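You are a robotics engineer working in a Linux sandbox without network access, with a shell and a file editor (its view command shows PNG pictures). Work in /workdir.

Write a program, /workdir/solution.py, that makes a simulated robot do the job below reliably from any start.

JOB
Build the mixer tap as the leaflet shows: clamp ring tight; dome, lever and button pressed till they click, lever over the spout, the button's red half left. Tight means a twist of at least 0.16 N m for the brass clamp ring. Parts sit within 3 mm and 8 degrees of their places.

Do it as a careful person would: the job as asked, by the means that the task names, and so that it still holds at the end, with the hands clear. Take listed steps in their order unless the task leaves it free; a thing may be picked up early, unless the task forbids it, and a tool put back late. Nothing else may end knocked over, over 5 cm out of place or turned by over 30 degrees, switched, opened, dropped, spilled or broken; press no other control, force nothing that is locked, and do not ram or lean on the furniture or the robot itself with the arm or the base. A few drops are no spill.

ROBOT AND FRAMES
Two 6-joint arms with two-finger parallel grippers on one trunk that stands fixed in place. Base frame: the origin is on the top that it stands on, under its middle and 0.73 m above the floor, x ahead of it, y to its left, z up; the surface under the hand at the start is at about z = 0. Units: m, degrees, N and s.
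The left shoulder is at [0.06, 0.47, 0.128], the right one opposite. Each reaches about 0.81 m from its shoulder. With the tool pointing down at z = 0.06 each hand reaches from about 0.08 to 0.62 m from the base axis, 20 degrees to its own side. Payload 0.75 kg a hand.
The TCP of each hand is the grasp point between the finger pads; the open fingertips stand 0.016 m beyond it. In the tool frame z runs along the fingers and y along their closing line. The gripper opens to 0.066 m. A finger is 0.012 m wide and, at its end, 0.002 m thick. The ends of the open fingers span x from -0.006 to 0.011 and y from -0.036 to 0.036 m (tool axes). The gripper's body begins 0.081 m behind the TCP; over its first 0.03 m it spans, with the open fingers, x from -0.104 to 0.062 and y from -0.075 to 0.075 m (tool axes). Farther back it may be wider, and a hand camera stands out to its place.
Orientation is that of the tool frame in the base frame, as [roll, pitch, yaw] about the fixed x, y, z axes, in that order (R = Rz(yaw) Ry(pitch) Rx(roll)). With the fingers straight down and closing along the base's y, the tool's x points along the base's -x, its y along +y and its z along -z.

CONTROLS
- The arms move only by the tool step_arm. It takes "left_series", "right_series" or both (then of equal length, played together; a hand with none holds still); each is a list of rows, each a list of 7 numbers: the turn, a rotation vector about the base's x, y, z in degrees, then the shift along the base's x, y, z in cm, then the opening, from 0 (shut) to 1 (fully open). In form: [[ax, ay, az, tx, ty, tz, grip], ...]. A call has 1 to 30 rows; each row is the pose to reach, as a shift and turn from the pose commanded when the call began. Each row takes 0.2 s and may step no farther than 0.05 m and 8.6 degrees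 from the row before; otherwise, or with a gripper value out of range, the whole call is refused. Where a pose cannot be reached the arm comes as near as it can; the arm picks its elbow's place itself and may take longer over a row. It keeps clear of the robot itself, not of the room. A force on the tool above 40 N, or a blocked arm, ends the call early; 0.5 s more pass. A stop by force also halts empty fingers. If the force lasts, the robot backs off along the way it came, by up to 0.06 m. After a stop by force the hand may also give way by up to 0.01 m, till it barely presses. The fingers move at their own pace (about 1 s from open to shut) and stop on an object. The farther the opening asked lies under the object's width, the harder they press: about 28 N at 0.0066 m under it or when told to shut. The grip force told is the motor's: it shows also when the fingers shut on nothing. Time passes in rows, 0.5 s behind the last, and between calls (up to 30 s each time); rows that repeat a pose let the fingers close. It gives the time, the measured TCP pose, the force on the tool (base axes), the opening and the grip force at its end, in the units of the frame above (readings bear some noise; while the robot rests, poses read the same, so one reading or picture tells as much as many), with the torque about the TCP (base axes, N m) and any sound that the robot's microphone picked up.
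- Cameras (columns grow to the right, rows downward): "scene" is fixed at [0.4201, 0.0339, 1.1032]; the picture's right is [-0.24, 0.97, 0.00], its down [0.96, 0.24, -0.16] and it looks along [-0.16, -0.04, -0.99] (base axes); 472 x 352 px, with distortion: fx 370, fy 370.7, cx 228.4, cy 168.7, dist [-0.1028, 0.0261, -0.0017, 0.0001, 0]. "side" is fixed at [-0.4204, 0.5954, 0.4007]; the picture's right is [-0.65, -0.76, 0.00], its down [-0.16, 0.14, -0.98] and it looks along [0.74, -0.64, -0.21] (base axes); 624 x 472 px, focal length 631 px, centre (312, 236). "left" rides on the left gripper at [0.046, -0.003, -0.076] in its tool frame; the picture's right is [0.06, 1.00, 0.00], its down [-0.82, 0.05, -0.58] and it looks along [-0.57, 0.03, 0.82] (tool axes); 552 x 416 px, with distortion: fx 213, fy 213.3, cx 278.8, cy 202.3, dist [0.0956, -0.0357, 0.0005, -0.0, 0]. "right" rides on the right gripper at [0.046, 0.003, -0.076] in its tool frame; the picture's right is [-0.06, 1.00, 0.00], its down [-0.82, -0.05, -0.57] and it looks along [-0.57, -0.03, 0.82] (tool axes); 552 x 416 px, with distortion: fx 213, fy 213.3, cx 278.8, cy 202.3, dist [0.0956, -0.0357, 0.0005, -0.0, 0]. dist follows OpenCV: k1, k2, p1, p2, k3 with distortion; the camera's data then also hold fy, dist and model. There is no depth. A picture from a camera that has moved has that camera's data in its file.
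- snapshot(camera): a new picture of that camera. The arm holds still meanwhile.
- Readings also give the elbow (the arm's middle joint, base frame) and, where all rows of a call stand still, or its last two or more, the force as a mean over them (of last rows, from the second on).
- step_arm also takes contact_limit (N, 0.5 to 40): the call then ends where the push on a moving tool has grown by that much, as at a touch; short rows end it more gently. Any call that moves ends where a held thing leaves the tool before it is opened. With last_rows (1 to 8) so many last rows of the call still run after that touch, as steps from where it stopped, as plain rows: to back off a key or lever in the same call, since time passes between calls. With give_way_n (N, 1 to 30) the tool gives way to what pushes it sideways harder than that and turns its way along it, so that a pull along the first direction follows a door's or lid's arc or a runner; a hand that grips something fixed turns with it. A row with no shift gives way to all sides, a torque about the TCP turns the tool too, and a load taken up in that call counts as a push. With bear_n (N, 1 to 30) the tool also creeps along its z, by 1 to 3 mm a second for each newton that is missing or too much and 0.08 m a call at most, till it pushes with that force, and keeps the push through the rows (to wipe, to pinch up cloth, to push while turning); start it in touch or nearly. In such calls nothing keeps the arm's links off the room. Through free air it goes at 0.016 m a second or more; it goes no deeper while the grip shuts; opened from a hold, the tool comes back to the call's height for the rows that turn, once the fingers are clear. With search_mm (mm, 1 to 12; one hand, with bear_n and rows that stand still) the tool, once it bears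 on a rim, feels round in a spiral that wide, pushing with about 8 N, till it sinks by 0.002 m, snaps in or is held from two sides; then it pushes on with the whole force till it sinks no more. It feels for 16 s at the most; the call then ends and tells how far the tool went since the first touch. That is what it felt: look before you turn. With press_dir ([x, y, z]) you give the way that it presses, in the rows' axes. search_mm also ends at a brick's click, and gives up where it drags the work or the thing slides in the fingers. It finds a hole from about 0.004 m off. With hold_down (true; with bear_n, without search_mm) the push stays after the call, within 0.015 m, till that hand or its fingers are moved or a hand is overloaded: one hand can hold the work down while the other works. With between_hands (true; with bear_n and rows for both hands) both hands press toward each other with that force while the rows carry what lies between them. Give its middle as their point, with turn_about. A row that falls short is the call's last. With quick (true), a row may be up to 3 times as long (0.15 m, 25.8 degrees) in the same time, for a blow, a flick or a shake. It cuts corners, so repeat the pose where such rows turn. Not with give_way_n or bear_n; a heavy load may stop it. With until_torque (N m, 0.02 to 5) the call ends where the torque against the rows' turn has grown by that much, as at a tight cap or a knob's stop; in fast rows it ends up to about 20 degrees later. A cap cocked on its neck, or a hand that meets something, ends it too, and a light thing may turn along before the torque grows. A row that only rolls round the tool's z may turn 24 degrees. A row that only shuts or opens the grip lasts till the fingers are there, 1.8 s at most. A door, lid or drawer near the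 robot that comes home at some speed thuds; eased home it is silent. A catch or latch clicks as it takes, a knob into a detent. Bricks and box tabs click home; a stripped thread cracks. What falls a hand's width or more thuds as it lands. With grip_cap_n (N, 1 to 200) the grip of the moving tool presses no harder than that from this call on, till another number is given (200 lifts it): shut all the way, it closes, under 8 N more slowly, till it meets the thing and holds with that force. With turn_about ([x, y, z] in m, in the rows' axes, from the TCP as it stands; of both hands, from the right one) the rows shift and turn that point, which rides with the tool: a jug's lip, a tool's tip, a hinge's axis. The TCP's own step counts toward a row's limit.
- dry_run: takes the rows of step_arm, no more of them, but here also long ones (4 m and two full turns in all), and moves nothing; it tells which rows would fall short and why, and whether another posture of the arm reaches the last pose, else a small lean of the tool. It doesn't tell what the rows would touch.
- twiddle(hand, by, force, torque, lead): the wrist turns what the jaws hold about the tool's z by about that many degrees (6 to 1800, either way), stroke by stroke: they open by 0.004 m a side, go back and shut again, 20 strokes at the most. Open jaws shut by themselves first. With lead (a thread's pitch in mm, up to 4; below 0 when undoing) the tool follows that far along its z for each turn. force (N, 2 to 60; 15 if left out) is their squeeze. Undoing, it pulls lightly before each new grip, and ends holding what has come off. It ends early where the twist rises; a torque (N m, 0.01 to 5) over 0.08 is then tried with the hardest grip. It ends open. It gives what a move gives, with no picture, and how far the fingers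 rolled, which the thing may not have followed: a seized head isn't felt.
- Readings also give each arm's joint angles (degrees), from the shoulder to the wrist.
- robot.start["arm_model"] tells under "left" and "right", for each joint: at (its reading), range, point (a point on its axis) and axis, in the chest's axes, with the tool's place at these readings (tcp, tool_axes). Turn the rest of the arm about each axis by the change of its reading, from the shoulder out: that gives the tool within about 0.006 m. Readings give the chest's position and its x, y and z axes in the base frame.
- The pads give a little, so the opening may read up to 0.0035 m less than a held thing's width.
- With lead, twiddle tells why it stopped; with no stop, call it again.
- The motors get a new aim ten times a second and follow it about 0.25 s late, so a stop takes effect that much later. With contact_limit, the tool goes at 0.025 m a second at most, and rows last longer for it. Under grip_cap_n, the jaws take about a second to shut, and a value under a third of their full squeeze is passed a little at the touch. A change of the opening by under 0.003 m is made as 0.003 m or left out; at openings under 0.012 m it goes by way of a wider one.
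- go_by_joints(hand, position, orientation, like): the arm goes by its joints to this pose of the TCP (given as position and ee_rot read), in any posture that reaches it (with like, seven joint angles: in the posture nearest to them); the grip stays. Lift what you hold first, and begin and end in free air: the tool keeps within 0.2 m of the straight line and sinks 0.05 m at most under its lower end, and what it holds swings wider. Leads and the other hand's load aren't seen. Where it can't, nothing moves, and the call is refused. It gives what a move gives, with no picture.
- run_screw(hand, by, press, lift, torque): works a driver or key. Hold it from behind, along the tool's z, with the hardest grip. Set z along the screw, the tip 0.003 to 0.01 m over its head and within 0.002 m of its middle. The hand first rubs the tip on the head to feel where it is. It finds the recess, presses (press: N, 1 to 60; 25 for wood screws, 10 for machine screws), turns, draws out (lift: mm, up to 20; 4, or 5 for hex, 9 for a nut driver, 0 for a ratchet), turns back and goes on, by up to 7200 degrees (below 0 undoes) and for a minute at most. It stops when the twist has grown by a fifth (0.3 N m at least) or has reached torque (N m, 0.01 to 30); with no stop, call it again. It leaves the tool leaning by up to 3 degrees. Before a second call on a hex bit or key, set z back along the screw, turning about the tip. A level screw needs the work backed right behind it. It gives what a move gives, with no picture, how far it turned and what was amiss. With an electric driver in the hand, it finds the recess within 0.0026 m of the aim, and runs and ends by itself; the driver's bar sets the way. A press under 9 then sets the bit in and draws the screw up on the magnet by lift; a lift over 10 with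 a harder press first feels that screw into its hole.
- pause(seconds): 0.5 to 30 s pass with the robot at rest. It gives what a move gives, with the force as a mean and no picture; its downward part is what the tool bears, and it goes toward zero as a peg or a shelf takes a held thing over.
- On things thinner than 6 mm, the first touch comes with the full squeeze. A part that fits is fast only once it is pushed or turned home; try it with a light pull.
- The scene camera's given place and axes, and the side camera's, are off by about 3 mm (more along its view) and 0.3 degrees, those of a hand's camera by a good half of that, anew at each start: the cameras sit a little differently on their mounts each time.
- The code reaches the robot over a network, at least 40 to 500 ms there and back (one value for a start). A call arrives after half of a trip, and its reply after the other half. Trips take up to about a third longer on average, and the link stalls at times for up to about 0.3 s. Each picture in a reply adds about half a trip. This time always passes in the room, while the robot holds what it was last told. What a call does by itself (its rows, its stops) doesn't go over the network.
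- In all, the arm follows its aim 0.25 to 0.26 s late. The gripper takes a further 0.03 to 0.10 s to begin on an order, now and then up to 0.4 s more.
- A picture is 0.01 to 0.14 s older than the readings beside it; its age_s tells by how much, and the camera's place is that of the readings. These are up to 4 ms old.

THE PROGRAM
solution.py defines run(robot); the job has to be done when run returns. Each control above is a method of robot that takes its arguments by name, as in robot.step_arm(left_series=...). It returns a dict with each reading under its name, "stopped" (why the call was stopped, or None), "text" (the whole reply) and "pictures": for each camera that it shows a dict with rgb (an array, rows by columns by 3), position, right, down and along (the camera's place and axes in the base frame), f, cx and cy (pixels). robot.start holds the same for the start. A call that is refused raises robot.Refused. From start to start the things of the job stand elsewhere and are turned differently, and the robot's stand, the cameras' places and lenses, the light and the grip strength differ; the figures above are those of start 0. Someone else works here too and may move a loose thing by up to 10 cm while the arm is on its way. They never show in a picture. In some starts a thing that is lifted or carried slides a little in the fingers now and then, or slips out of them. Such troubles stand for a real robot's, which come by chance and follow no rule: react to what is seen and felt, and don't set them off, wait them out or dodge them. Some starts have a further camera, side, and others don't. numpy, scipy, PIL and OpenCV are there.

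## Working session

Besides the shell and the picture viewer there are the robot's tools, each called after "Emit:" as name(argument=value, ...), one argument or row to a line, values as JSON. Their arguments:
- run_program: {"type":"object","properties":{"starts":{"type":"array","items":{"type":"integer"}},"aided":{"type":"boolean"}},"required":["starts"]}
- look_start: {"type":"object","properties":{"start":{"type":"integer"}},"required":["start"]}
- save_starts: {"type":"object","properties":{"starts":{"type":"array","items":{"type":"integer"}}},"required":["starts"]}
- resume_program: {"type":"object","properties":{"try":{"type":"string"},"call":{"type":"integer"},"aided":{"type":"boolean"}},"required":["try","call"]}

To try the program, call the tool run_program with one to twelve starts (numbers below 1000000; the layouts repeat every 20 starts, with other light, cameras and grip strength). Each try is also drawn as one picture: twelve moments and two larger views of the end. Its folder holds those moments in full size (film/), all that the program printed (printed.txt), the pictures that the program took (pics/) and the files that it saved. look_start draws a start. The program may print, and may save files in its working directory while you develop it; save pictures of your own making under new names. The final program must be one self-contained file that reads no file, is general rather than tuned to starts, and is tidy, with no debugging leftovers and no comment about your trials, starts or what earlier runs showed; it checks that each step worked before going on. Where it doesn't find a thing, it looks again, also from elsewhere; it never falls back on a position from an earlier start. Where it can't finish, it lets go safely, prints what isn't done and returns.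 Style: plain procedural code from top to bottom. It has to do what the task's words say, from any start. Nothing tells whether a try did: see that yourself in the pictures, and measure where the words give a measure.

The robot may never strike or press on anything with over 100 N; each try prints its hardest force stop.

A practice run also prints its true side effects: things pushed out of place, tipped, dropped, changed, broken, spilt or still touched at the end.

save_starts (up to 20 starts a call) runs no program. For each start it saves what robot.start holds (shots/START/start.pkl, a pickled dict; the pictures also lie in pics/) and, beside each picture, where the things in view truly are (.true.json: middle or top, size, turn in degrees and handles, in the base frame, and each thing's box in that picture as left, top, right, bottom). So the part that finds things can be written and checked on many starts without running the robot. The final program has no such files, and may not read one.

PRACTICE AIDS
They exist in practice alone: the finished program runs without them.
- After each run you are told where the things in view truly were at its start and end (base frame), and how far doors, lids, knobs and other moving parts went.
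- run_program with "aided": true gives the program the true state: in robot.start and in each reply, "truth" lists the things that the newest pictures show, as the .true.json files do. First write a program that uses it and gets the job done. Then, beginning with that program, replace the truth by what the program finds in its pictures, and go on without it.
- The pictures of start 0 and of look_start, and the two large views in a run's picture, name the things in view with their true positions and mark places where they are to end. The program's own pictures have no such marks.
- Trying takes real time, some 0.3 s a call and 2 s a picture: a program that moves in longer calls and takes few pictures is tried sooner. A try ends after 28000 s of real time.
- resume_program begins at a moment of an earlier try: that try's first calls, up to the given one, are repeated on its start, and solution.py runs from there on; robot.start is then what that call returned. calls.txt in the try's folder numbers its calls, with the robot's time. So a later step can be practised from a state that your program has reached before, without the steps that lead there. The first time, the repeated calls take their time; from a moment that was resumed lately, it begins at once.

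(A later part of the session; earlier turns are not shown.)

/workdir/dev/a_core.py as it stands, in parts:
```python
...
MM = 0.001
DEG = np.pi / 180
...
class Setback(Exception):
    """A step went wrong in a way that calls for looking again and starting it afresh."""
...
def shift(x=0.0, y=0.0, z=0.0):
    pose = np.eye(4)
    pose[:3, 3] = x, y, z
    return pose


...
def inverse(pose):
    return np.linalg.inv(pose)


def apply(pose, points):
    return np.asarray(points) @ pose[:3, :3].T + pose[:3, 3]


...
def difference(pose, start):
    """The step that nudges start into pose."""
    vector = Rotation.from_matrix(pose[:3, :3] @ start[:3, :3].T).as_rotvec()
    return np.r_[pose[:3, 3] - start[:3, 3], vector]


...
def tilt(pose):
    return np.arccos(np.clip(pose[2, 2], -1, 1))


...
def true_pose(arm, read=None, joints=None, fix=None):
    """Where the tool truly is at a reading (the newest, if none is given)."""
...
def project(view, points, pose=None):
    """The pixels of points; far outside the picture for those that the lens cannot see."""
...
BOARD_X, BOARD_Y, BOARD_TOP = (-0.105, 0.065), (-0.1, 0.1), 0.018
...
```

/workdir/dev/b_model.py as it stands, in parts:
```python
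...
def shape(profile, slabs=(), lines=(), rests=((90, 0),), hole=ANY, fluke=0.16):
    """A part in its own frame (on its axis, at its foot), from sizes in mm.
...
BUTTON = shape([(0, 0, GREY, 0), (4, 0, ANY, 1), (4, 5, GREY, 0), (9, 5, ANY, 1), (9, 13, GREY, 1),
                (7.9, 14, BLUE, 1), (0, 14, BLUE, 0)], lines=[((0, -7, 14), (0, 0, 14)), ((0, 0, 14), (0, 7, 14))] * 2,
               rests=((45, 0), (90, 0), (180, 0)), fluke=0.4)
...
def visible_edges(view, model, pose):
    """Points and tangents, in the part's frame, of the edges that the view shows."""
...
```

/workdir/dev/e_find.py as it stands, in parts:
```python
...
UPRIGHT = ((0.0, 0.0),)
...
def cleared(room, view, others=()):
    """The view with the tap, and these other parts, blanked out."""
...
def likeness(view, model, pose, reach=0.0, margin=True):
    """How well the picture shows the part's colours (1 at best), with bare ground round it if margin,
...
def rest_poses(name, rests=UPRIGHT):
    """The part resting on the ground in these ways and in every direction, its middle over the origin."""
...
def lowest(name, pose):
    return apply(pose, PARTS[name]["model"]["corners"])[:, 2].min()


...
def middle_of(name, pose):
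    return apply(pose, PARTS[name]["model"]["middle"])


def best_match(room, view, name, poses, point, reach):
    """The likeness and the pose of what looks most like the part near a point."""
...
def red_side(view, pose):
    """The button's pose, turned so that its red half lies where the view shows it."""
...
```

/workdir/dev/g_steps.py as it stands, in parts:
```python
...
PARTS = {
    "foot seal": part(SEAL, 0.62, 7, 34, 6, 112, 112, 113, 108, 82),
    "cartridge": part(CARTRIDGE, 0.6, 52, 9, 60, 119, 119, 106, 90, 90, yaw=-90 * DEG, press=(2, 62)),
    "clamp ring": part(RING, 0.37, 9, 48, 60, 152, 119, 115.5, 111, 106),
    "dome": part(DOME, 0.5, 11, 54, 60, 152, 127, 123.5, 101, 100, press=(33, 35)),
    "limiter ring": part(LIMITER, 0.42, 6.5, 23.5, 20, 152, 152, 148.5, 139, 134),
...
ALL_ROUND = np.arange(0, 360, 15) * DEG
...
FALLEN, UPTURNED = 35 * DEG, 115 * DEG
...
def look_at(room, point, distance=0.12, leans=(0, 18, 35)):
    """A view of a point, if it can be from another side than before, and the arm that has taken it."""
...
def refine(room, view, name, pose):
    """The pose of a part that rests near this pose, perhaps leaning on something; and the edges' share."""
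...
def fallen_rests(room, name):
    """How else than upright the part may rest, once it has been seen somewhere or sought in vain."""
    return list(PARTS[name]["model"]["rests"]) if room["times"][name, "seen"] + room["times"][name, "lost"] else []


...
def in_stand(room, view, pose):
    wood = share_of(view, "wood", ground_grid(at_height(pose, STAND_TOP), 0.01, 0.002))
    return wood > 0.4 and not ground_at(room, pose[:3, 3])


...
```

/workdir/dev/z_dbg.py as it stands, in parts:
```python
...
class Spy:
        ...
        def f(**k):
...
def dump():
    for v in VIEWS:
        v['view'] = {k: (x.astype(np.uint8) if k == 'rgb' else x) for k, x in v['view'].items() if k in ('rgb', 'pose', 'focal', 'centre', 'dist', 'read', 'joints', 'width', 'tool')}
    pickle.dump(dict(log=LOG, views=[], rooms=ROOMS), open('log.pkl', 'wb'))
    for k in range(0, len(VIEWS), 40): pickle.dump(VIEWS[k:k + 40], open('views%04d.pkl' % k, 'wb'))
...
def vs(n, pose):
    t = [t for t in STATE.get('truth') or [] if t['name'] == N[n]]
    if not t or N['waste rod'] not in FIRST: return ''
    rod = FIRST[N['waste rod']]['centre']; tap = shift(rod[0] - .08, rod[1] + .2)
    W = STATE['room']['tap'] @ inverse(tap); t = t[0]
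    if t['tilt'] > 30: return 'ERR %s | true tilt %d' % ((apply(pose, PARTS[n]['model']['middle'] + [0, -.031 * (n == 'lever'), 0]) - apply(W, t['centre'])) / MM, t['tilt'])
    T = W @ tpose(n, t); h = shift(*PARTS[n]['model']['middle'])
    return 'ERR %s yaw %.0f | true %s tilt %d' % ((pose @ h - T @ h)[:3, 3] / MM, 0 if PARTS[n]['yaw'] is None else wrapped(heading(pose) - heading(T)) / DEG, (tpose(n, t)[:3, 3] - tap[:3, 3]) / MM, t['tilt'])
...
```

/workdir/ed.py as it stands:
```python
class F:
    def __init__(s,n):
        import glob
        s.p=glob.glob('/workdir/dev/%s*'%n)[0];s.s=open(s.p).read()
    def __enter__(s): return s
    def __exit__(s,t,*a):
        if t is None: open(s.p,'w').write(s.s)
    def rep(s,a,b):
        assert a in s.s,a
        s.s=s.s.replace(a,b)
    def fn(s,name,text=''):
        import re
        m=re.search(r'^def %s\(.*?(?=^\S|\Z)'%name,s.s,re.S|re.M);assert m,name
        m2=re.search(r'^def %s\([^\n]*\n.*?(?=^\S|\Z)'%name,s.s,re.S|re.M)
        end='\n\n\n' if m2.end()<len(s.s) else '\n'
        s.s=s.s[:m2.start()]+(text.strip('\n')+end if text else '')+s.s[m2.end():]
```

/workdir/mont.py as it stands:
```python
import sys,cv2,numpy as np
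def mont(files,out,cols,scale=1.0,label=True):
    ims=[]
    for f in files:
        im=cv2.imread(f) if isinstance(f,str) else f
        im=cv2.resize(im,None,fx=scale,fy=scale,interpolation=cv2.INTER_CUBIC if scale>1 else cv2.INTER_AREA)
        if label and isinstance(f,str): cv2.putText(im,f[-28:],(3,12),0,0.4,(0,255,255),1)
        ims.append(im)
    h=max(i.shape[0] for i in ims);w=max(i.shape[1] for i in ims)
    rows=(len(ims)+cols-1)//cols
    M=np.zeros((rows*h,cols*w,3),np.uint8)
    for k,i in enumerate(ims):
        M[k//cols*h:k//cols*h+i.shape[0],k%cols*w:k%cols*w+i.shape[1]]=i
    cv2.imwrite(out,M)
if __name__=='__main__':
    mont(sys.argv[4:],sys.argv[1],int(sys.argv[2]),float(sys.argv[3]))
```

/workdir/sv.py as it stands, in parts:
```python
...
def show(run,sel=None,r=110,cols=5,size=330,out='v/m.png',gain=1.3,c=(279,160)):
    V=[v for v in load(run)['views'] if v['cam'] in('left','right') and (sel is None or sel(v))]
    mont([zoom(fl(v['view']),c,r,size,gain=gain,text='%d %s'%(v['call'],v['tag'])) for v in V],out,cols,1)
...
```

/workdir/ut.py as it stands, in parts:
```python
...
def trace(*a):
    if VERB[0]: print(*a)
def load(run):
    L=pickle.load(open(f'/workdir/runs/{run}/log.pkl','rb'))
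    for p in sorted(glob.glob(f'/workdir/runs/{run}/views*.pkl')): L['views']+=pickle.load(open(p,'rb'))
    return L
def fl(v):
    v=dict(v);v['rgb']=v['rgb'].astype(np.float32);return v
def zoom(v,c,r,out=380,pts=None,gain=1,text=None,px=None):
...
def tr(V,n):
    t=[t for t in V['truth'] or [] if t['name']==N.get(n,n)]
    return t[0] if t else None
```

Emit:
run_program(
  starts=[125,129,139],
  aided=true,
)

```text
start 125: the program ran to its end; ended at 333 s after 153 calls; force stops 0; side effects: none; picture: runs/030_start125/film.png
truly, at the start (base frame, m): rubber foot seal middle [0.444, 0.379, 0.004], turned 38.0 degrees; tap cartridge middle [0.414, 0.165, 0.031], turned -46.0 degrees; red limiter ring middle [0.206, 0.268, 0.005], turned 67.0 degrees; pop-up waste rod middle [0.415, -0.2, 0.049], turned -90.0 degrees; brass clamp ring middle [0.131, 0.124, 0.01], turned 131.0 degrees; chrome dome middle [0.179, -0.218, 0.018], turned -98.0 degrees; tap lever middle [0.454, -0.401, 0.015], turned -35.0 degrees; hot and cold button middle [0.288, -0.145, 0.007], turned -40.0 degrees; mixer tap leaflet middle [0.593, 0.094, 0.133], turned -85.0 degrees
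truly, at the end (base frame, m): rubber foot seal middle [0.444, 0.379, 0.004], turned 38.0 degrees; tap cartridge middle [0.414, 0.165, 0.031], turned -46.0 degrees; red limiter ring middle [0.206, 0.268, 0.005], turned 67.0 degrees; pop-up waste rod middle [0.415, -0.2, 0.049], turned -90.0 degrees; brass clamp ring middle [0.108, 0.137, 0.01], turned 125.0 degrees; chrome dome middle [0.238, -0.293, 0.018], turned -49.0 degrees; tap lever middle [0.455, -0.416, 0.015], turned -156.0 degrees
button 135 0.065 [ 354. -416.   10.] 180 [0.357, -0.419, 0.007] [0.0, 0.014]
lever 135 0.08 [ 438. -390.   10.] 180 [0.455, -0.416, 0.015] [0.0, 0.03]
clamp ring stopped in row 4 (left hand): the held thing left the tool; the commanded pose is now the measured one
dome 135 0.049999999999999996 [ 242. -296.   10.] 180 [0.238, -0.293, 0.018] [0.0, 0.035]

start 129: the program ran to its end; ended at 379 s after 187 calls; force stops 0; side effects: none; picture: runs/030_start129/film.png
truly, at the start (base frame, m): rubber foot seal middle [0.38, 0.049, 0.004], turned 6.0 degrees; tap cartridge middle [0.296, 0.155, 0.031], turned -58.0 degrees; red limiter ring middle [0.092, 0.015, 0.005], turned -124.0 degrees; pop-up waste rod middle [0.315, -0.2, 0.049], turned -90.0 degrees; brass clamp ring middle [0.217, 0.18, 0.01], turned -146.0 degrees; chrome dome middle [0.071, -0.24, 0.018], turned -163.0 degrees; tap lever middle [0.415, -0.225, 0.015], turned 54.0 degrees; hot and cold button middle [0.361, -0.041, 0.007], turned 104.0 degrees; mixer tap leaflet middle [0.539, 0.075, 0.133], turned -86.0 degrees
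truly, at the end (base frame, m): rubber foot seal middle [0.38, 0.049, 0.004], turned 6.0 degrees; tap cartridge middle [0.296, 0.155, 0.031], turned -58.0 degrees; red limiter ring middle [0.092, 0.015, 0.005], turned -124.0 degrees; pop-up waste rod middle [0.317, -0.198, 0.049], turned -87.0 degrees; brass clamp ring middle [0.163, 0.211, 0.01], turned -172.0 degrees; chrome dome middle [0.445, -0.282, 0.028], turned -130.0 degrees; tap lever middle [0.591, -0.293, 0.015], turned -126.0 degrees; hot and cold button middle [0.403, -0.362, 0.007], turned -108.0 degrees; mixer tap leaflet middle [0.539, 0.075, 0.133], turned -86.0 degrees
button 90 0.005 [ 402. -354.   10.] 45 [0.403, -0.362, 0.007] [-0.007, 0.021]
lever stopped in row 16 (right hand): the held thing left the tool; the commanded pose is now the measured one
clamp ring 90 0.005 [156. 218.  10.] 180 [0.163, 0.211, 0.01] [0.0, 0.02]
dome 90 0.005 [ 472. -246.   10.] 90 [0.467, -0.255, 0.028] [-0.007, 0.062]
waste rod stopped in row 4 (right hand): the held thing left the tool; the commanded pose is now the measured one

start 139: the program ran to its end; ended at 205 s after 107 calls; force stops 0; side effects: none; picture: runs/030_start139/film.png
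truly, at the start (base frame, m): rubber foot seal middle [0.404, 0.018, 0.004], turned 44.0 degrees; tap cartridge middle [0.169, 0.328, 0.031], turned -3.0 degrees; red limiter ring middle [0.426, 0.152, 0.005], turned -123.0 degrees; pop-up waste rod middle [0.365, -0.15, 0.049], turned -90.0 degrees; brass clamp ring middle [0.038, 0.284, 0.01], turned -166.0 degrees; chrome dome middle [0.118, -0.087, 0.018], turned 81.0 degrees; tap lever middle [0.356, -0.264, 0.015], turned -137.0 degrees; hot and cold button middle [0.238, -0.177, 0.007], turned -162.0 degrees; mixer tap leaflet middle [0.591, 0.084, 0.133], turned -91.0 degrees
truly, at the end (base frame, m): rubber foot seal middle [0.404, 0.018, 0.004], turned 44.0 degrees; tap cartridge middle [0.169, 0.328, 0.031], turned -3.0 degrees; red limiter ring middle [0.426, 0.152, 0.005], turned -123.0 degrees; pop-up waste rod middle [0.365, -0.15, 0.049], turned -90.0 degrees; brass clamp ring middle [0.038, 0.284, 0.01], turned -166.0 degrees; chrome dome middle [0.216, -0.14, 0.029], turned -7.0 degrees; tap lever middle [0.182, -0.188, 0.015], turned 99.0 degrees; hot and cold button middle [0.202, -0.235, 0.007], turned -78.0 degrees; mixer tap leaflet middle [0.591, 0.084, 0.133], turned -91.0 degrees
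button 50 0.005 [ 196. -228.   10.] 45 [0.202, -0.235, 0.007] [-0.005, 0.019]
lever stopped in row 12 (right hand): the held thing left the tool; the commanded pose is now the measured one
dome stopped in row 6 (right hand): the held thing left the tool; the commanded pose is now the measured one
```

```bash
cd /workdir && cat > t8.py <<'E'
"""collect views of fallen parts"""
from ut import *
D=[]
for d in sorted(glob.glob('runs/029_*')+glob.glob('runs/03*_*')):
    if not os.path.exists(d+'/log.pkl'): continue
    L=load(d[5:]);cnt={}
    for V in L['views']:
      for n in PARTS:
        if 'arm' not in V or V['arm']['held']: continue
        t=tr(V,n)
        if not t or t['tilt']<30 or n in('foot seal','limiter ring') and t['tilt']>150: continue
        v=V['view'];m=np.array(t['centre']);u=project(v,m)
        if np.linalg.norm(v['pose'][:3,3]-m)>.24 or not(130<u[0]<420 and 40<u[1]<350): continue
        k=(n,t['tilt']//10);cnt[k]=cnt.get(k,0)+1
        if cnt[k]<=8: D.append((d[5:],V['call'],n,v,t))
pickle.dump(D,open('/tmp/fallen.pkl','wb'))
print(Counter((r,n,t['tilt']) for r,c,n,v,t in D))
ims=[]
for r,c,n,v,t in D:
    if n in sys.argv[1:]: ims.append(zoom(fl(v),t['centre'],.02 if n=='button' else .045,250,gain=1.2,text='%s %d %d'%(r[-3:],c,t['tilt'])))
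mont(ims,'v/m.png',5,1)
E
python3 t8.py button
```

```text
Counter({('030_start125', 'button', 180): 8, ('029_start120', 'cartridge', 90): 5, ('030_start125', 'lever', 180): 5, ('030_start125', 'dome', 180): 5, ('030_start129', 'button', 45): 5, ('030_start129', 'clamp ring', 180): 5, ('030_start129', 'dome', 90): 5, ('030_start139', 'button', 45): 5})
```

View /workdir/v/m.png

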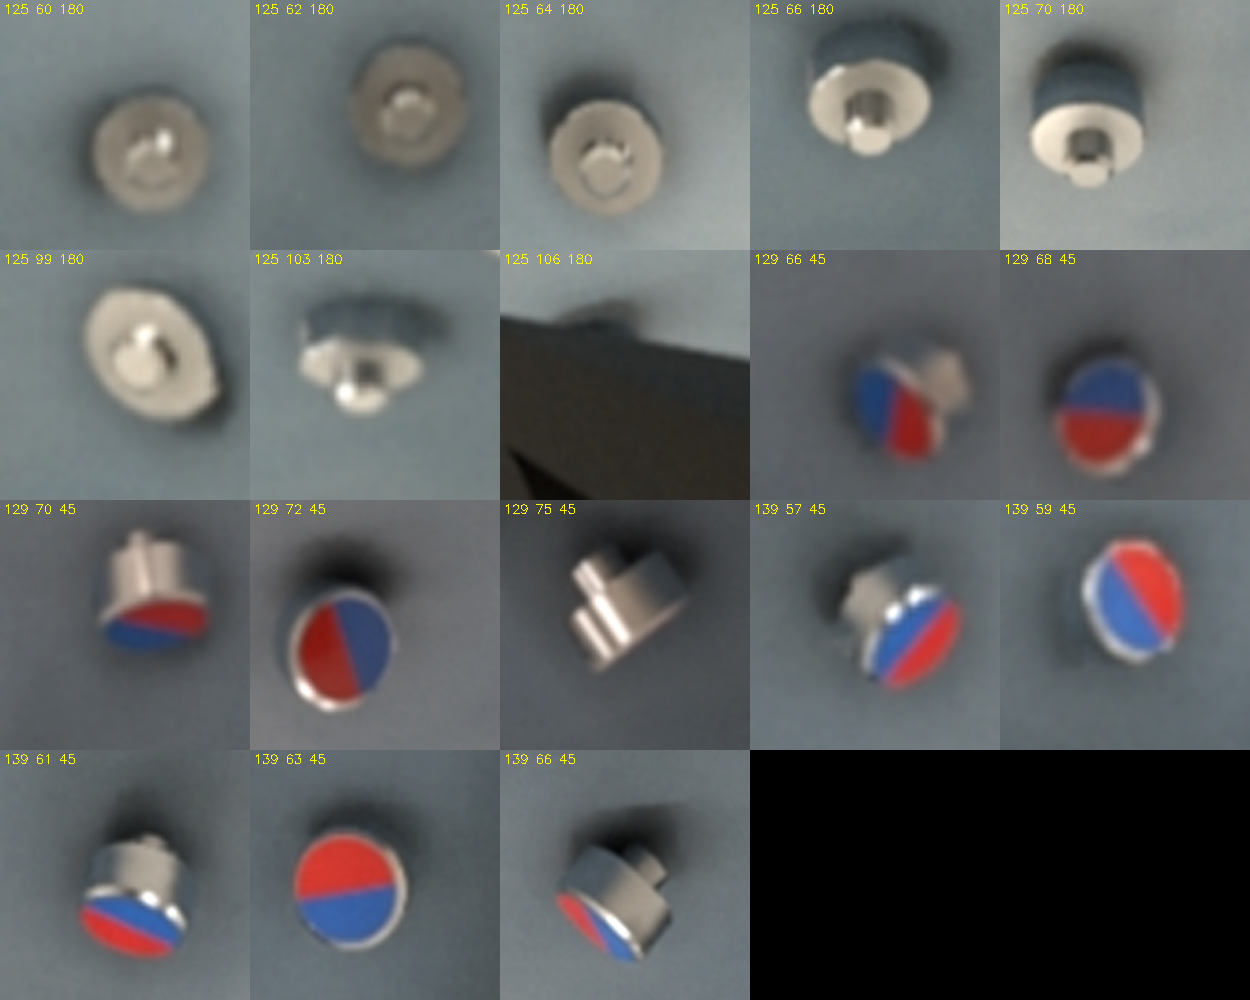

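```bash
cd /workdir && python3 t8.py dome "clamp ring" lever >/dev/null
```

```text
(no output)
```

View /workdir/v/m.png

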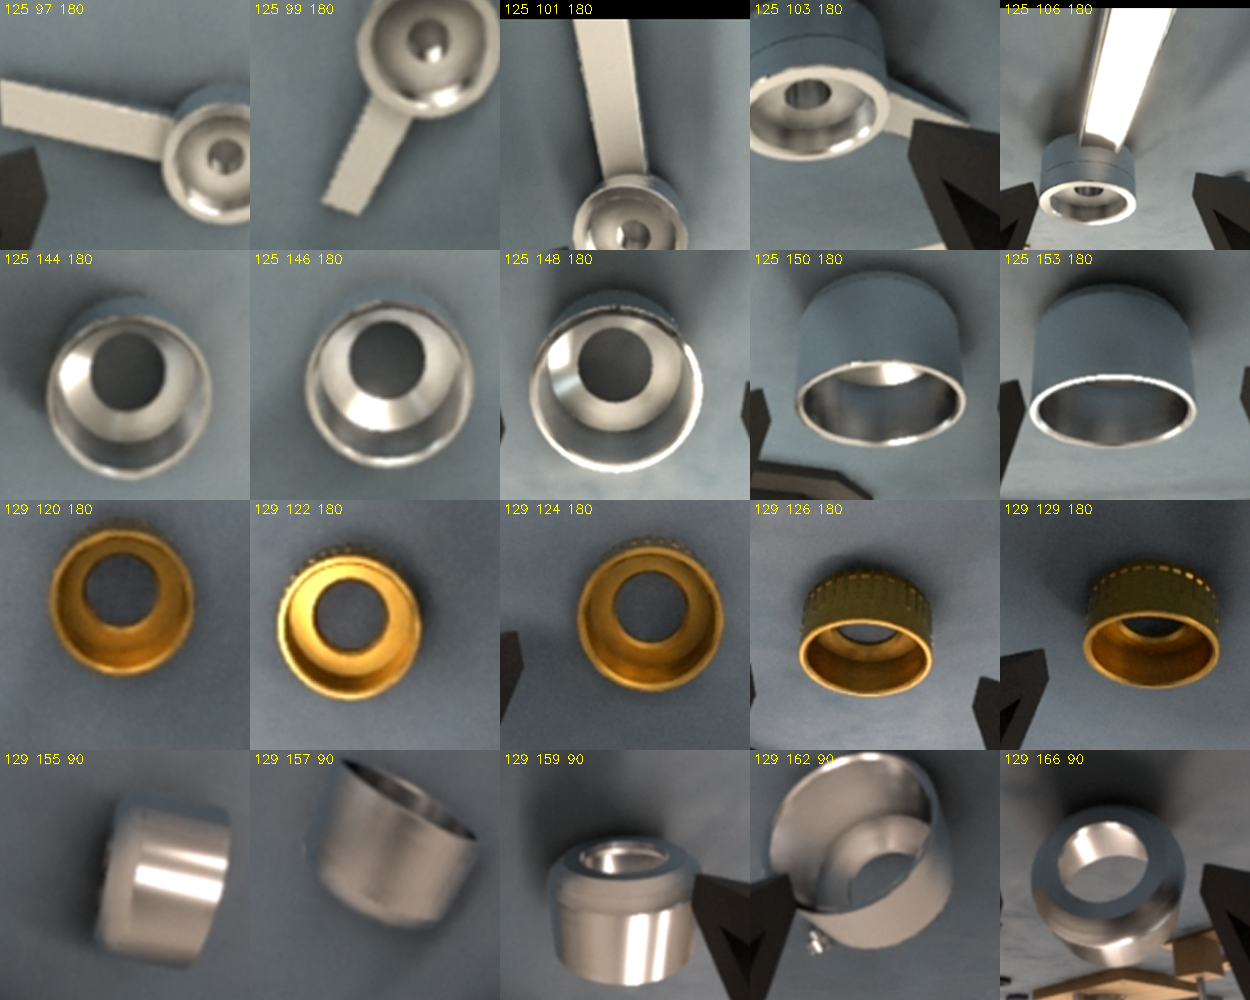

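```bash
cd /workdir && python3 - <<'E'
from ed import F
with F('b_') as f:
    f.rep('''PLAIN, DARK, RED, BLUE, BRASS, GREY, SHINY = range(7)   # colours; PLAIN is table or wood, SHINY grey or dark
ANY = 7                                                  # a mirror, which may show any colour''',
'''# Colours. PLAIN is table or wood, SHINY grey or dark, PAINTED red or blue, and ANY what a mirror may show.
PLAIN, DARK, RED, BLUE, BRASS, GREY, SHINY, PAINTED, ANY = range(9)''')
    f.rep("(14.7, 35, DARK, 1), (14.7, 33, DARK, 0), (25, 27, DARK, 0)]","(14.7, 35, SHINY, 1), (14.7, 33, GREY, 0), (25, 27, SHINY, 1)]")
    f.rep("LEVER = shape([(0, 9, GREY, 0), (19, 9, GREY, 0), (19, 0, GREY, 0), (22, 0, ANY, 1),","LEVER = shape([(0, 9, SHINY, 0), (7, 9, GREY, 1), (18, 9, SHINY, 0), (18, 0, GREY, 1), (22, 0, ANY, 1),")
    f.rep('''(4, 0, ANY, 1), (4, 5, GREY, 0), (9, 5, ANY, 1), (9, 13, GREY, 1),
                (7.9, 14, BLUE, 1)''','''(3.2, 0, SHINY, 1), (3.2, 5.8, GREY, 1), (9, 5.8, ANY, 1), (9, 13, GREY, 1),
                (8, 14, BLUE, 1)''')
with F('e_') as f:
    f.rep("        colours[SHINY] = np.maximum(colours[GREY], colours[DARK])\n","        colours[SHINY] = np.maximum(colours[GREY], colours[DARK])\n        colours[PAINTED] = np.maximum(colours[RED], colours[BLUE])\n")
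    f.rep('''    cast = (eye - centre''','''    if model is BUTTON and tilt(pose) > FALLEN:
        colours[np.isin(colours, (RED, BLUE))] = PAINTED
    cast = (eye - centre''')
with F('g_') as f:
    f.rep('''    others = [] if on_even_ground''','''    pose = red_side(view, pose) if name == "button" else pose
    others = [] if on_even_ground''')
    f.rep('''if name == "button" and tilt(pose) < FALLEN else pose, share''','''if name == "button" else pose, share''')
E
cat > t13.py <<'E'
from ut import *
D=pickle.load(open('/tmp/fallen.pkl','rb'));R={};ims=[];cnt=Counter()
for r,c,n,v,t in D:
    if n not in sys.argv[1:]: continue
    cnt[r,n]+=1
    if cnt[r,n]>3: continue
    if r not in R: R[r]=list(pickle.load(open(f'runs/{r}/log.pkl','rb'))['rooms'].values())[0][1]
    room=R[r];view=cleared(room,fl(v));s='';best=None
    for rest in [*UPRIGHT,*PARTS[n]['model']['rests']]:
        score,pose=best_match(room,view,n,rest_poses(n,[rest]),np.array(t['centre']),.04)
        pose,share=refine(room,view,n,pose);after=likeness(view,PARTS[n]['model'],pose)[0][0]
        s+=' %s%d: %.2f %.2f %.2f |'%('*' if abs(rest[0]/DEG-t['tilt'])<9 else ' ',round(rest[0]/DEG),score,after,share)
        if abs(rest[0]/DEG-t['tilt'])<9: best=pose
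    print(r[-3:],c,n[:4],s)
    ims.append(zoom(fl(v),middle_of(n,best),.018 if n=='button' else .04,220,gain=1.2,pts=[apply(best,visible_edges(view,PARTS[n]['model'],best)[0])],text=c))
mont(ims,'v/m.png',6,1)
E
python3 t13.py button dome "clamp ring" lever cartridge
```

```text
120 62 cart   0: 0.49 0.39 0.29 | *90: 0.94 0.95 0.90 |
120 64 cart   0: 0.48 0.44 0.29 | *90: 0.88 0.88 0.84 |
120 66 cart   0: 0.56 0.46 0.24 | *90: 0.96 0.97 0.82 |
125 60 butt   0: 0.12 0.09 0.67 |  45: 0.46 0.40 0.57 |  90: 0.85 0.83 0.44 | *180: 0.83 0.83 0.74 |
125 62 butt   0: 0.12 0.10 0.68 |  45: 0.45 0.37 0.57 |  90: 0.76 0.75 0.48 | *180: 0.70 0.70 0.70 |
125 64 butt   0: 0.09 0.08 0.49 |  45: 0.42 0.41 0.44 |  90: 0.80 0.80 0.48 | *180: 0.84 0.85 0.67 |
125 97 leve   0: 0.71 0.83 0.39 |  90: 0.66 0.59 0.33 |  90: 0.67 0.65 0.27 |  146: 0.71 0.82 0.51 |  146: 0.74 0.63 0.34 | *180: 0.83 0.87 0.72 |
125 99 leve   0: 0.71 0.71 0.46 |  90: 0.57 0.48 0.36 |  90: 0.58 0.56 0.36 |  146: 0.75 0.77 0.49 |  146: 0.71 0.75 0.40 | *180: 0.79 0.81 0.73 |
125 101 leve   0: 0.63 0.63 0.43 |  90: 0.56 0.48 0.45 |  90: 0.59 0.55 0.39 |  146: 0.67 0.80 0.35 |  146: 0.73 0.68 0.36 | *180: 0.71 0.80 0.63 |
125 144 dome   0: 0.38 0.39 0.50 |  90: 0.45 0.47 0.33 | *180: 0.70 0.69 0.69 |
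125 146 dome   0: 0.45 0.44 0.51 |  90: 0.65 0.64 0.36 | *180: 0.76 0.76 0.65 |
125 148 dome   0: 0.28 0.21 0.29 |  90: 0.36 0.28 0.36 | *180: 0.63 0.64 0.63 |
129 66 butt   0: 0.51 0.41 0.49 | *45: 0.72 0.71 0.62 |  90: 0.29 0.20 0.58 |  180: 0.24 0.23 0.64 |
129 68 butt   0: 0.58 0.57 0.68 | *45: 0.66 0.66 0.63 |  90: 0.18 0.16 0.51 |  180: 0.08 0.08 0.40 |
129 70 butt   0: 0.44 0.41 0.35 | *45: 0.78 0.80 0.63 |  90: 0.48 0.44 0.46 |  180: 0.37 0.31 0.55 |
129 120 clam   0: 0.63 0.63 0.54 |  90: 0.46 0.37 0.34 | *180: 0.70 0.70 0.64 |
129 122 clam   0: 0.59 0.60 0.52 |  90: 0.43 0.40 0.32 | *180: 0.64 0.65 0.63 |
129 124 clam   0: 0.64 0.64 0.74 |  90: 0.55 0.34 0.32 | *180: 0.71 0.70 0.70 |
129 155 dome   0: 0.48 0.47 0.40 | *90: 0.88 0.62 0.42 |  180: 0.57 0.53 0.36 |
129 157 dome   0: 0.49 0.47 0.25 | *90: 0.86 0.89 0.56 |  180: 0.57 0.55 0.29 |
129 159 dome   0: 0.54 0.69 0.43 | *90: 0.82 0.72 0.56 |  180: 0.66 0.65 0.40 |
139 57 butt   0: 0.37 0.23 0.56 | *45: 0.71 0.67 0.71 |  90: 0.37 0.36 0.66 |  180: 0.18 0.16 0.58 |
139 59 butt   0: 0.64 0.60 0.54 | *45: 0.75 0.75 0.66 |  90: 0.30 0.27 0.46 |  180: 0.08 0.08 0.50 |
139 61 butt   0: 0.35 0.15 0.43 | *45: 0.77 0.76 0.79 |  90: 0.38 0.34 0.49 |  180: 0.27 0.20 0.51 |
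```

View /workdir/v/m.png

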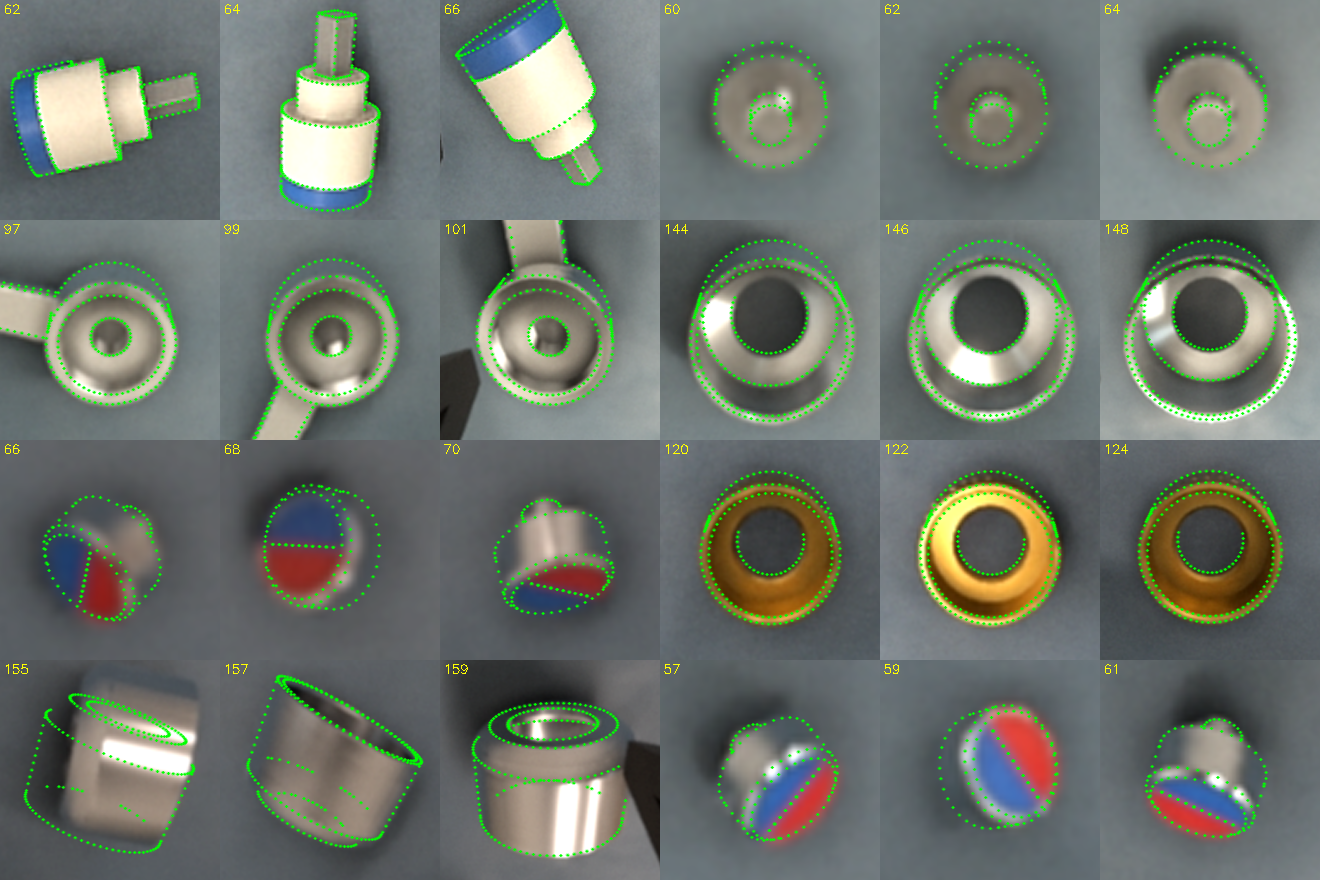

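```bash
cd /workdir && python3 - <<'E'
from ed import F
with F('b_') as f:
    f.rep("(21.3, 16, BRASS, 0)]","(21.3, 16, BRASS, 1)]")
with F('e_') as f:
    f.rep('''        for yaw in ALL_ROUND if name in ("lever", "button") or 0 < angle < np.pi else [0.0]:''',
          '''        for yaw in ALL_ROUND if name == "lever" or angle < np.pi and (angle or name == "button") else [0.0]:''')
    f.rep('''def sightings(room''','''def best_matches(room, view, name, rest, point):
    """The few best matches near a point for one way of resting, each in another direction."""
    least = 0.5 if name == "button" and rest[0] > 60 * DEG else PARTS[name]["sure"]
    matches = [best_match(room, view, name, [pose], point, 0.045) for pose in rest_poses(name, [rest])]
    best = []
    for score, pose in sorted(matches, key=lambda match: -match[0]):
        if score > least and all(np.linalg.norm(difference(pose, other)[3:]) > 40 * DEG for _, other in best):
            best.append((score, pose))
    return best[:5 if rest[0] else 1]


def sightings(room''')
with F('g_') as f:
    f.fn('inspect','''
def weigh_up(room, view, name, matches):
    """The matches whose edges the view shows, too: the merit and the refined pose of each, the best first."""
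    found = []
    for score, pose in matches:
        pose, share = refine(room, view, name, pose)
        if share > (0.38 if tilt(pose) > FALLEN else 0.25):
            found.append((score + share, pose))
    found.sort(key=lambda one: -one[0])
    trace("inspect", name, *["%d: %.2f" % (round(tilt(p) / DEG), m) for m, p in found[:5]], vs(name, found[0][1]) if found else "")
    return found[:6]


def inspect(room, name, point):
    """The part's pose if a close look finds it near the point; where it may have fallen, a second look
    from another side decides how it rests. Notes what stands round it, too."""
    view = look_at(room, point)[0]
    for other in list(PARTS)[:-1]:
        if other != name and other not in room["done"]:
            score, pose = best_match(room, cleared(room, view), other, rest_poses(other), point, 0.09)
            if score > PARTS[other]["sure"] + 0.15:
                room["places"][other] = pose
    view, likelier = cleared(room, view, room["places"]), 0.05 if room["times"][name, "taken"] else 0.2
    matches = [(score + likelier, pose) for score, pose in best_matches(room, view, name, *UPRIGHT, point)
               if name != "waste rod" or in_stand(room, view, pose)]
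    matches += [match for rest in fallen_rests(room, name) for match in best_matches(room, view, name, rest, point)]
    found = weigh_up(room, view, name, matches)
    if any(tilt(pose) > FALLEN and merit > found[0][0] - 0.4 for merit, pose in found):
        view = cleared(room, look_at(room, middle_of(name, found[0][1]), 0.08)[0], room["places"])
        matches = [(merit, *shifted_to_match(view, name, pose, 0.016)) for merit, pose in found]
        found = weigh_up(room, view, name, [(merit + score, pose) for merit, score, pose in matches])
    return found[0][1] if found else None
''')
    f.fn('sight_part','''
def sight_part(room, view, name, pose):
    """The part's pose in a close view, where it was seen at this pose a moment ago."""
    score, shifted = shifted_to_match(cleared(room, view), name, pose, 0.012)
    loose, shown = lowest(name, pose) < 2 * BOARD_TOP, score > 0.7 * PARTS[name]["sure"]
    guesses = [pose, shifted] if loose and shown else [pose]
    pose, share = max((refine(room, view, name, guess) for guess in guesses), key=lambda found: found[1])
    trace("sight", score, share, vs(name, pose))
    if loose and not shown and share < 0.5:
        raise Setback("it has moved")
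    return pose
''')
    f.rep('''            scores, places = likeness(view, model, pose, 0.014, margin=False)
            yield shift(*(places[scores.argmax()] - pose[:3, 3])) @ pose''','''            yield shifted_to_match(view, name, pose, 0.014, margin=False)[1]''')
    f.rep('''    if np.linalg.norm(difference(true_pose(arm), pose @ grip)[:3]) > 0.004:''','''    if np.any(np.abs((inverse(true_pose(arm)) @ pose @ grip)[:3, 3]) > [4 * MM, 7 * MM, 4 * MM]):''')
with F('e_') as f:
    f.rep('''def find_patch(view''','''def shifted_to_match(view, name, pose, reach, margin=True):
    """The best likeness of the part within reach of this pose, and the pose shifted there."""
    scores, places = likeness(view, PARTS[name]["model"], pose, reach, margin)
    return scores.max(), shift(*(places[scores.argmax()] - pose[:3, 3])) @ pose


def find_patch(view''')
E
cat > t14.py <<'E'
"""upright vs fallen merits in normal inspect views"""
from ut import *
import re
out={n:[] for n in PARTS}
for d in sorted(glob.glob('runs/%s_*'%sys.argv[1]))[int(sys.argv[2])::2]:
    L=load(d[5:])
    for n,(c0,room) in L['rooms'].items():
        c=[int(l.split(']')[0][1:]) for l in open(d+'/trace.txt') if '] inspect '+n in l and int(l.split(']')[0][1:])>c0]
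        V=[V for V in L['views'] if V['call']==c[0]][0];t=tr(V,n)
        if not t: continue
        view=cleared(room,fl(V['view']));p=np.array(t['centre'])
        u=weigh_up(room,view,n,best_matches(room,view,n,*UPRIGHT,p))
        f=weigh_up(room,view,n,[m for r in PARTS[n]['model']['rests'] for m in best_matches(room,view,n,r,p)])
        out[n].append('%.2f/%s'%(u[0][0] if u else 0,'%.2f(%d)'%(f[0][0],round(tilt(f[0][1])/DEG)) if f else '-'))
for n in out: print(n[:5],*out[n])
E
(python3 t14.py 028 0 > /tmp/a.txt & python3 t14.py 028 1 > /tmp/b.txt; wait; paste /tmp/a.txt /tmp/b.txt); python3 t13.py "clamp ring"
```

```text
foot  1.72/1.26(90) 1.48/- 1.53/- 1.69/- 1.59/-	foot  1.80/- 1.62/- 1.67/- 1.63/- 1.64/-
cartr 1.56/- 1.53/- 1.67/- 1.53/- 1.48/1.03(90)	cartr 1.64/- 1.51/- 1.67/- 1.54/- 1.60/-
clamp 1.77/1.22(180) 1.77/1.19(180) 1.78/1.22(180) 1.78/1.20(180)	clamp 1.78/1.21(180) 1.75/1.18(180) 1.72/1.22(180) 1.74/1.20(180) 1.73/1.15(180)
dome 1.51/0.97(180) 1.27/0.92(90) 1.48/0.97(180) 1.23/-	dome 1.52/1.02(180) 1.48/1.00(180) 1.52/1.05(180) 1.43/- 1.19/-
limit 1.84/1.01(90) 1.76/1.01(90) 1.77/0.98(90) 1.84/1.00(90)	limit 1.81/1.01(90) 1.74/1.43(90) 1.74/1.02(90) 1.81/1.05(90) 1.67/1.06(90)
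lever 1.54/1.39(146) 1.60/1.34(146) 1.49/1.19(180) 1.31/1.20(180)	lever 0.00/- 1.37/1.13(146) 0.00/- 1.43/1.15(146) 1.45/1.18(146)
butto 1.31/1.33(45) 1.37/1.26(45) 1.43/1.27(45) 1.38/1.22(45)	butto 1.47/1.24(45) 1.37/1.26(45) 1.37/1.19(45) 1.37/1.26(45) 1.46/1.38(45)
waste 1.37/- 0.96/- 1.42/- 1.31/-	waste 1.46/- 1.17/- 1.21/- 1.38/- 1.43/-
129 120 clam   0: 0.63 0.63 0.54 |  90: 0.46 0.37 0.34 | *180: 0.70 0.70 0.58 |
129 122 clam   0: 0.59 0.60 0.52 |  90: 0.43 0.40 0.32 | *180: 0.64 0.65 0.68 |
129 124 clam   0: 0.64 0.64 0.74 |  90: 0.55 0.34 0.32 | *180: 0.71 0.70 0.64 |
```

```bash
cd /workdir && cat > t15.py <<'E'
from ut import *
D=[d for d in pickle.load(open('/tmp/fallen.pkl','rb')) if d[2]=='clamp ring'];ims=[]
room=list(pickle.load(open(f'runs/{D[0][0]}/log.pkl','rb'))['rooms'].values())[0][1]
for zf,rin,ro in ((16,21.3,24),(17,21.3,24),(16,21,23.5),(17,21,23.5),(17,20.7,23.3)):
  M=PARTS['clamp ring']['model']=shape([(rin, 0, BRASS, 1), (ro, 0, BRASS, 1),(24,1,BRASS,0), (24, 19.5, BRASS, 1), (12.5, 20, BRASS, 1),(12.5, zf, BRASS, 1), (rin, zf, BRASS, 1)], rests=((90, 0), (180, 0)), hole=DARK)
  s=''
  for r,c,n,v,t in D:
    view=cleared(room,fl(v))
    for rest in [(0,0),(np.pi,0)]:
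        score,pose=best_match(room,view,n,rest_poses(n,[rest]),np.array(t['centre']),.04);pose,share=refine(room,view,n,pose);s+=' %.2f'%(score+share)
    s+=' |'
    if (zf,rin)==(17,21): ims.append(zoom(fl(v),middle_of(n,pose),.03,280,gain=1.3,pts=[apply(pose,visible_edges(view,M,pose)[0][::2])],text=c))
  print(zf,rin,ro,s)
mont(ims,'v/m.png',5,1)
E
python3 t15.py
```

```text
16 21.3 24  1.13 1.28 | 1.09 1.25 | 1.31 1.32 | 1.17 1.37 | 1.29 1.38 |
17 21.3 24  1.12 1.30 | 1.09 1.17 | 1.30 1.32 | 1.12 1.34 | 1.30 1.45 |
16 21 23.5  1.10 1.26 | 1.03 1.09 | 1.30 1.16 | 1.18 1.26 | 1.30 1.35 |
17 21 23.5  1.09 1.23 | 1.07 1.08 | 1.31 1.16 | 1.14 1.29 | 1.33 1.41 |
17 20.7 23.3  1.09 1.20 | 1.07 1.10 | 1.32 1.21 | 1.13 1.28 | 1.34 1.32 |
```

View /workdir/v/m.png

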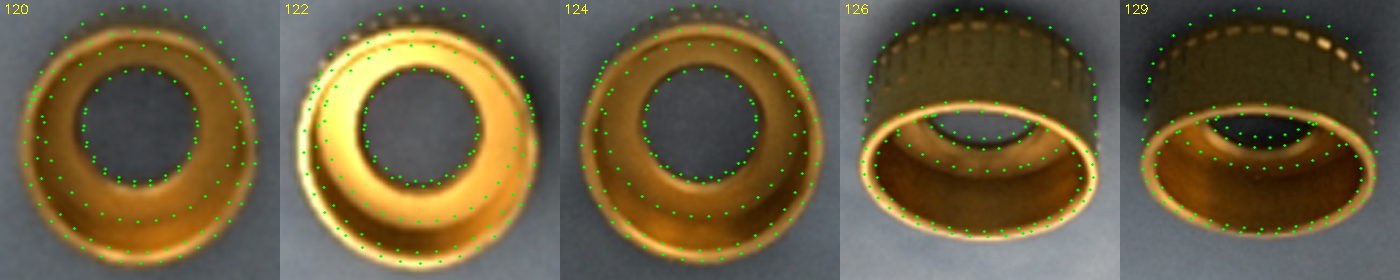

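```bash
cd /workdir && sed -i 's/^for zf,rin,ro in .*/for zf,rin,ro,rh,sh in ((16,22,24,13.2,1),(16,22,24,13.2,0),(15.5,22,24,13.4,1),(16,21.7,24,13,1),(16,22,24.4,13.2,1)):/; s/(12.5, zf, BRASS, 1)/(rh, zf, BRASS, sh)/' t15.py && sed -i 's/^mont.*//' t15.py && python3 t15.py
```

```text
16 22 24  1.12 1.37 | 1.06 1.30 | 1.36 1.42 | 1.11 1.36 | 1.29 1.34 |
16 22 24  1.17 1.34 | 1.12 1.25 | 1.37 1.40 | 1.14 1.44 | 1.31 1.40 |
15.5 22 24  1.13 1.35 | 1.06 1.31 | 1.36 1.41 | 1.15 1.37 | 1.30 1.37 |
16 21.7 24  1.12 1.36 | 1.06 1.34 | 1.34 1.36 | 1.14 1.39 | 1.31 1.38 |
16 22 24.4  1.09 1.44 | 1.06 1.34 | 1.36 1.37 | 1.11 1.43 | 1.23 1.38 |
```

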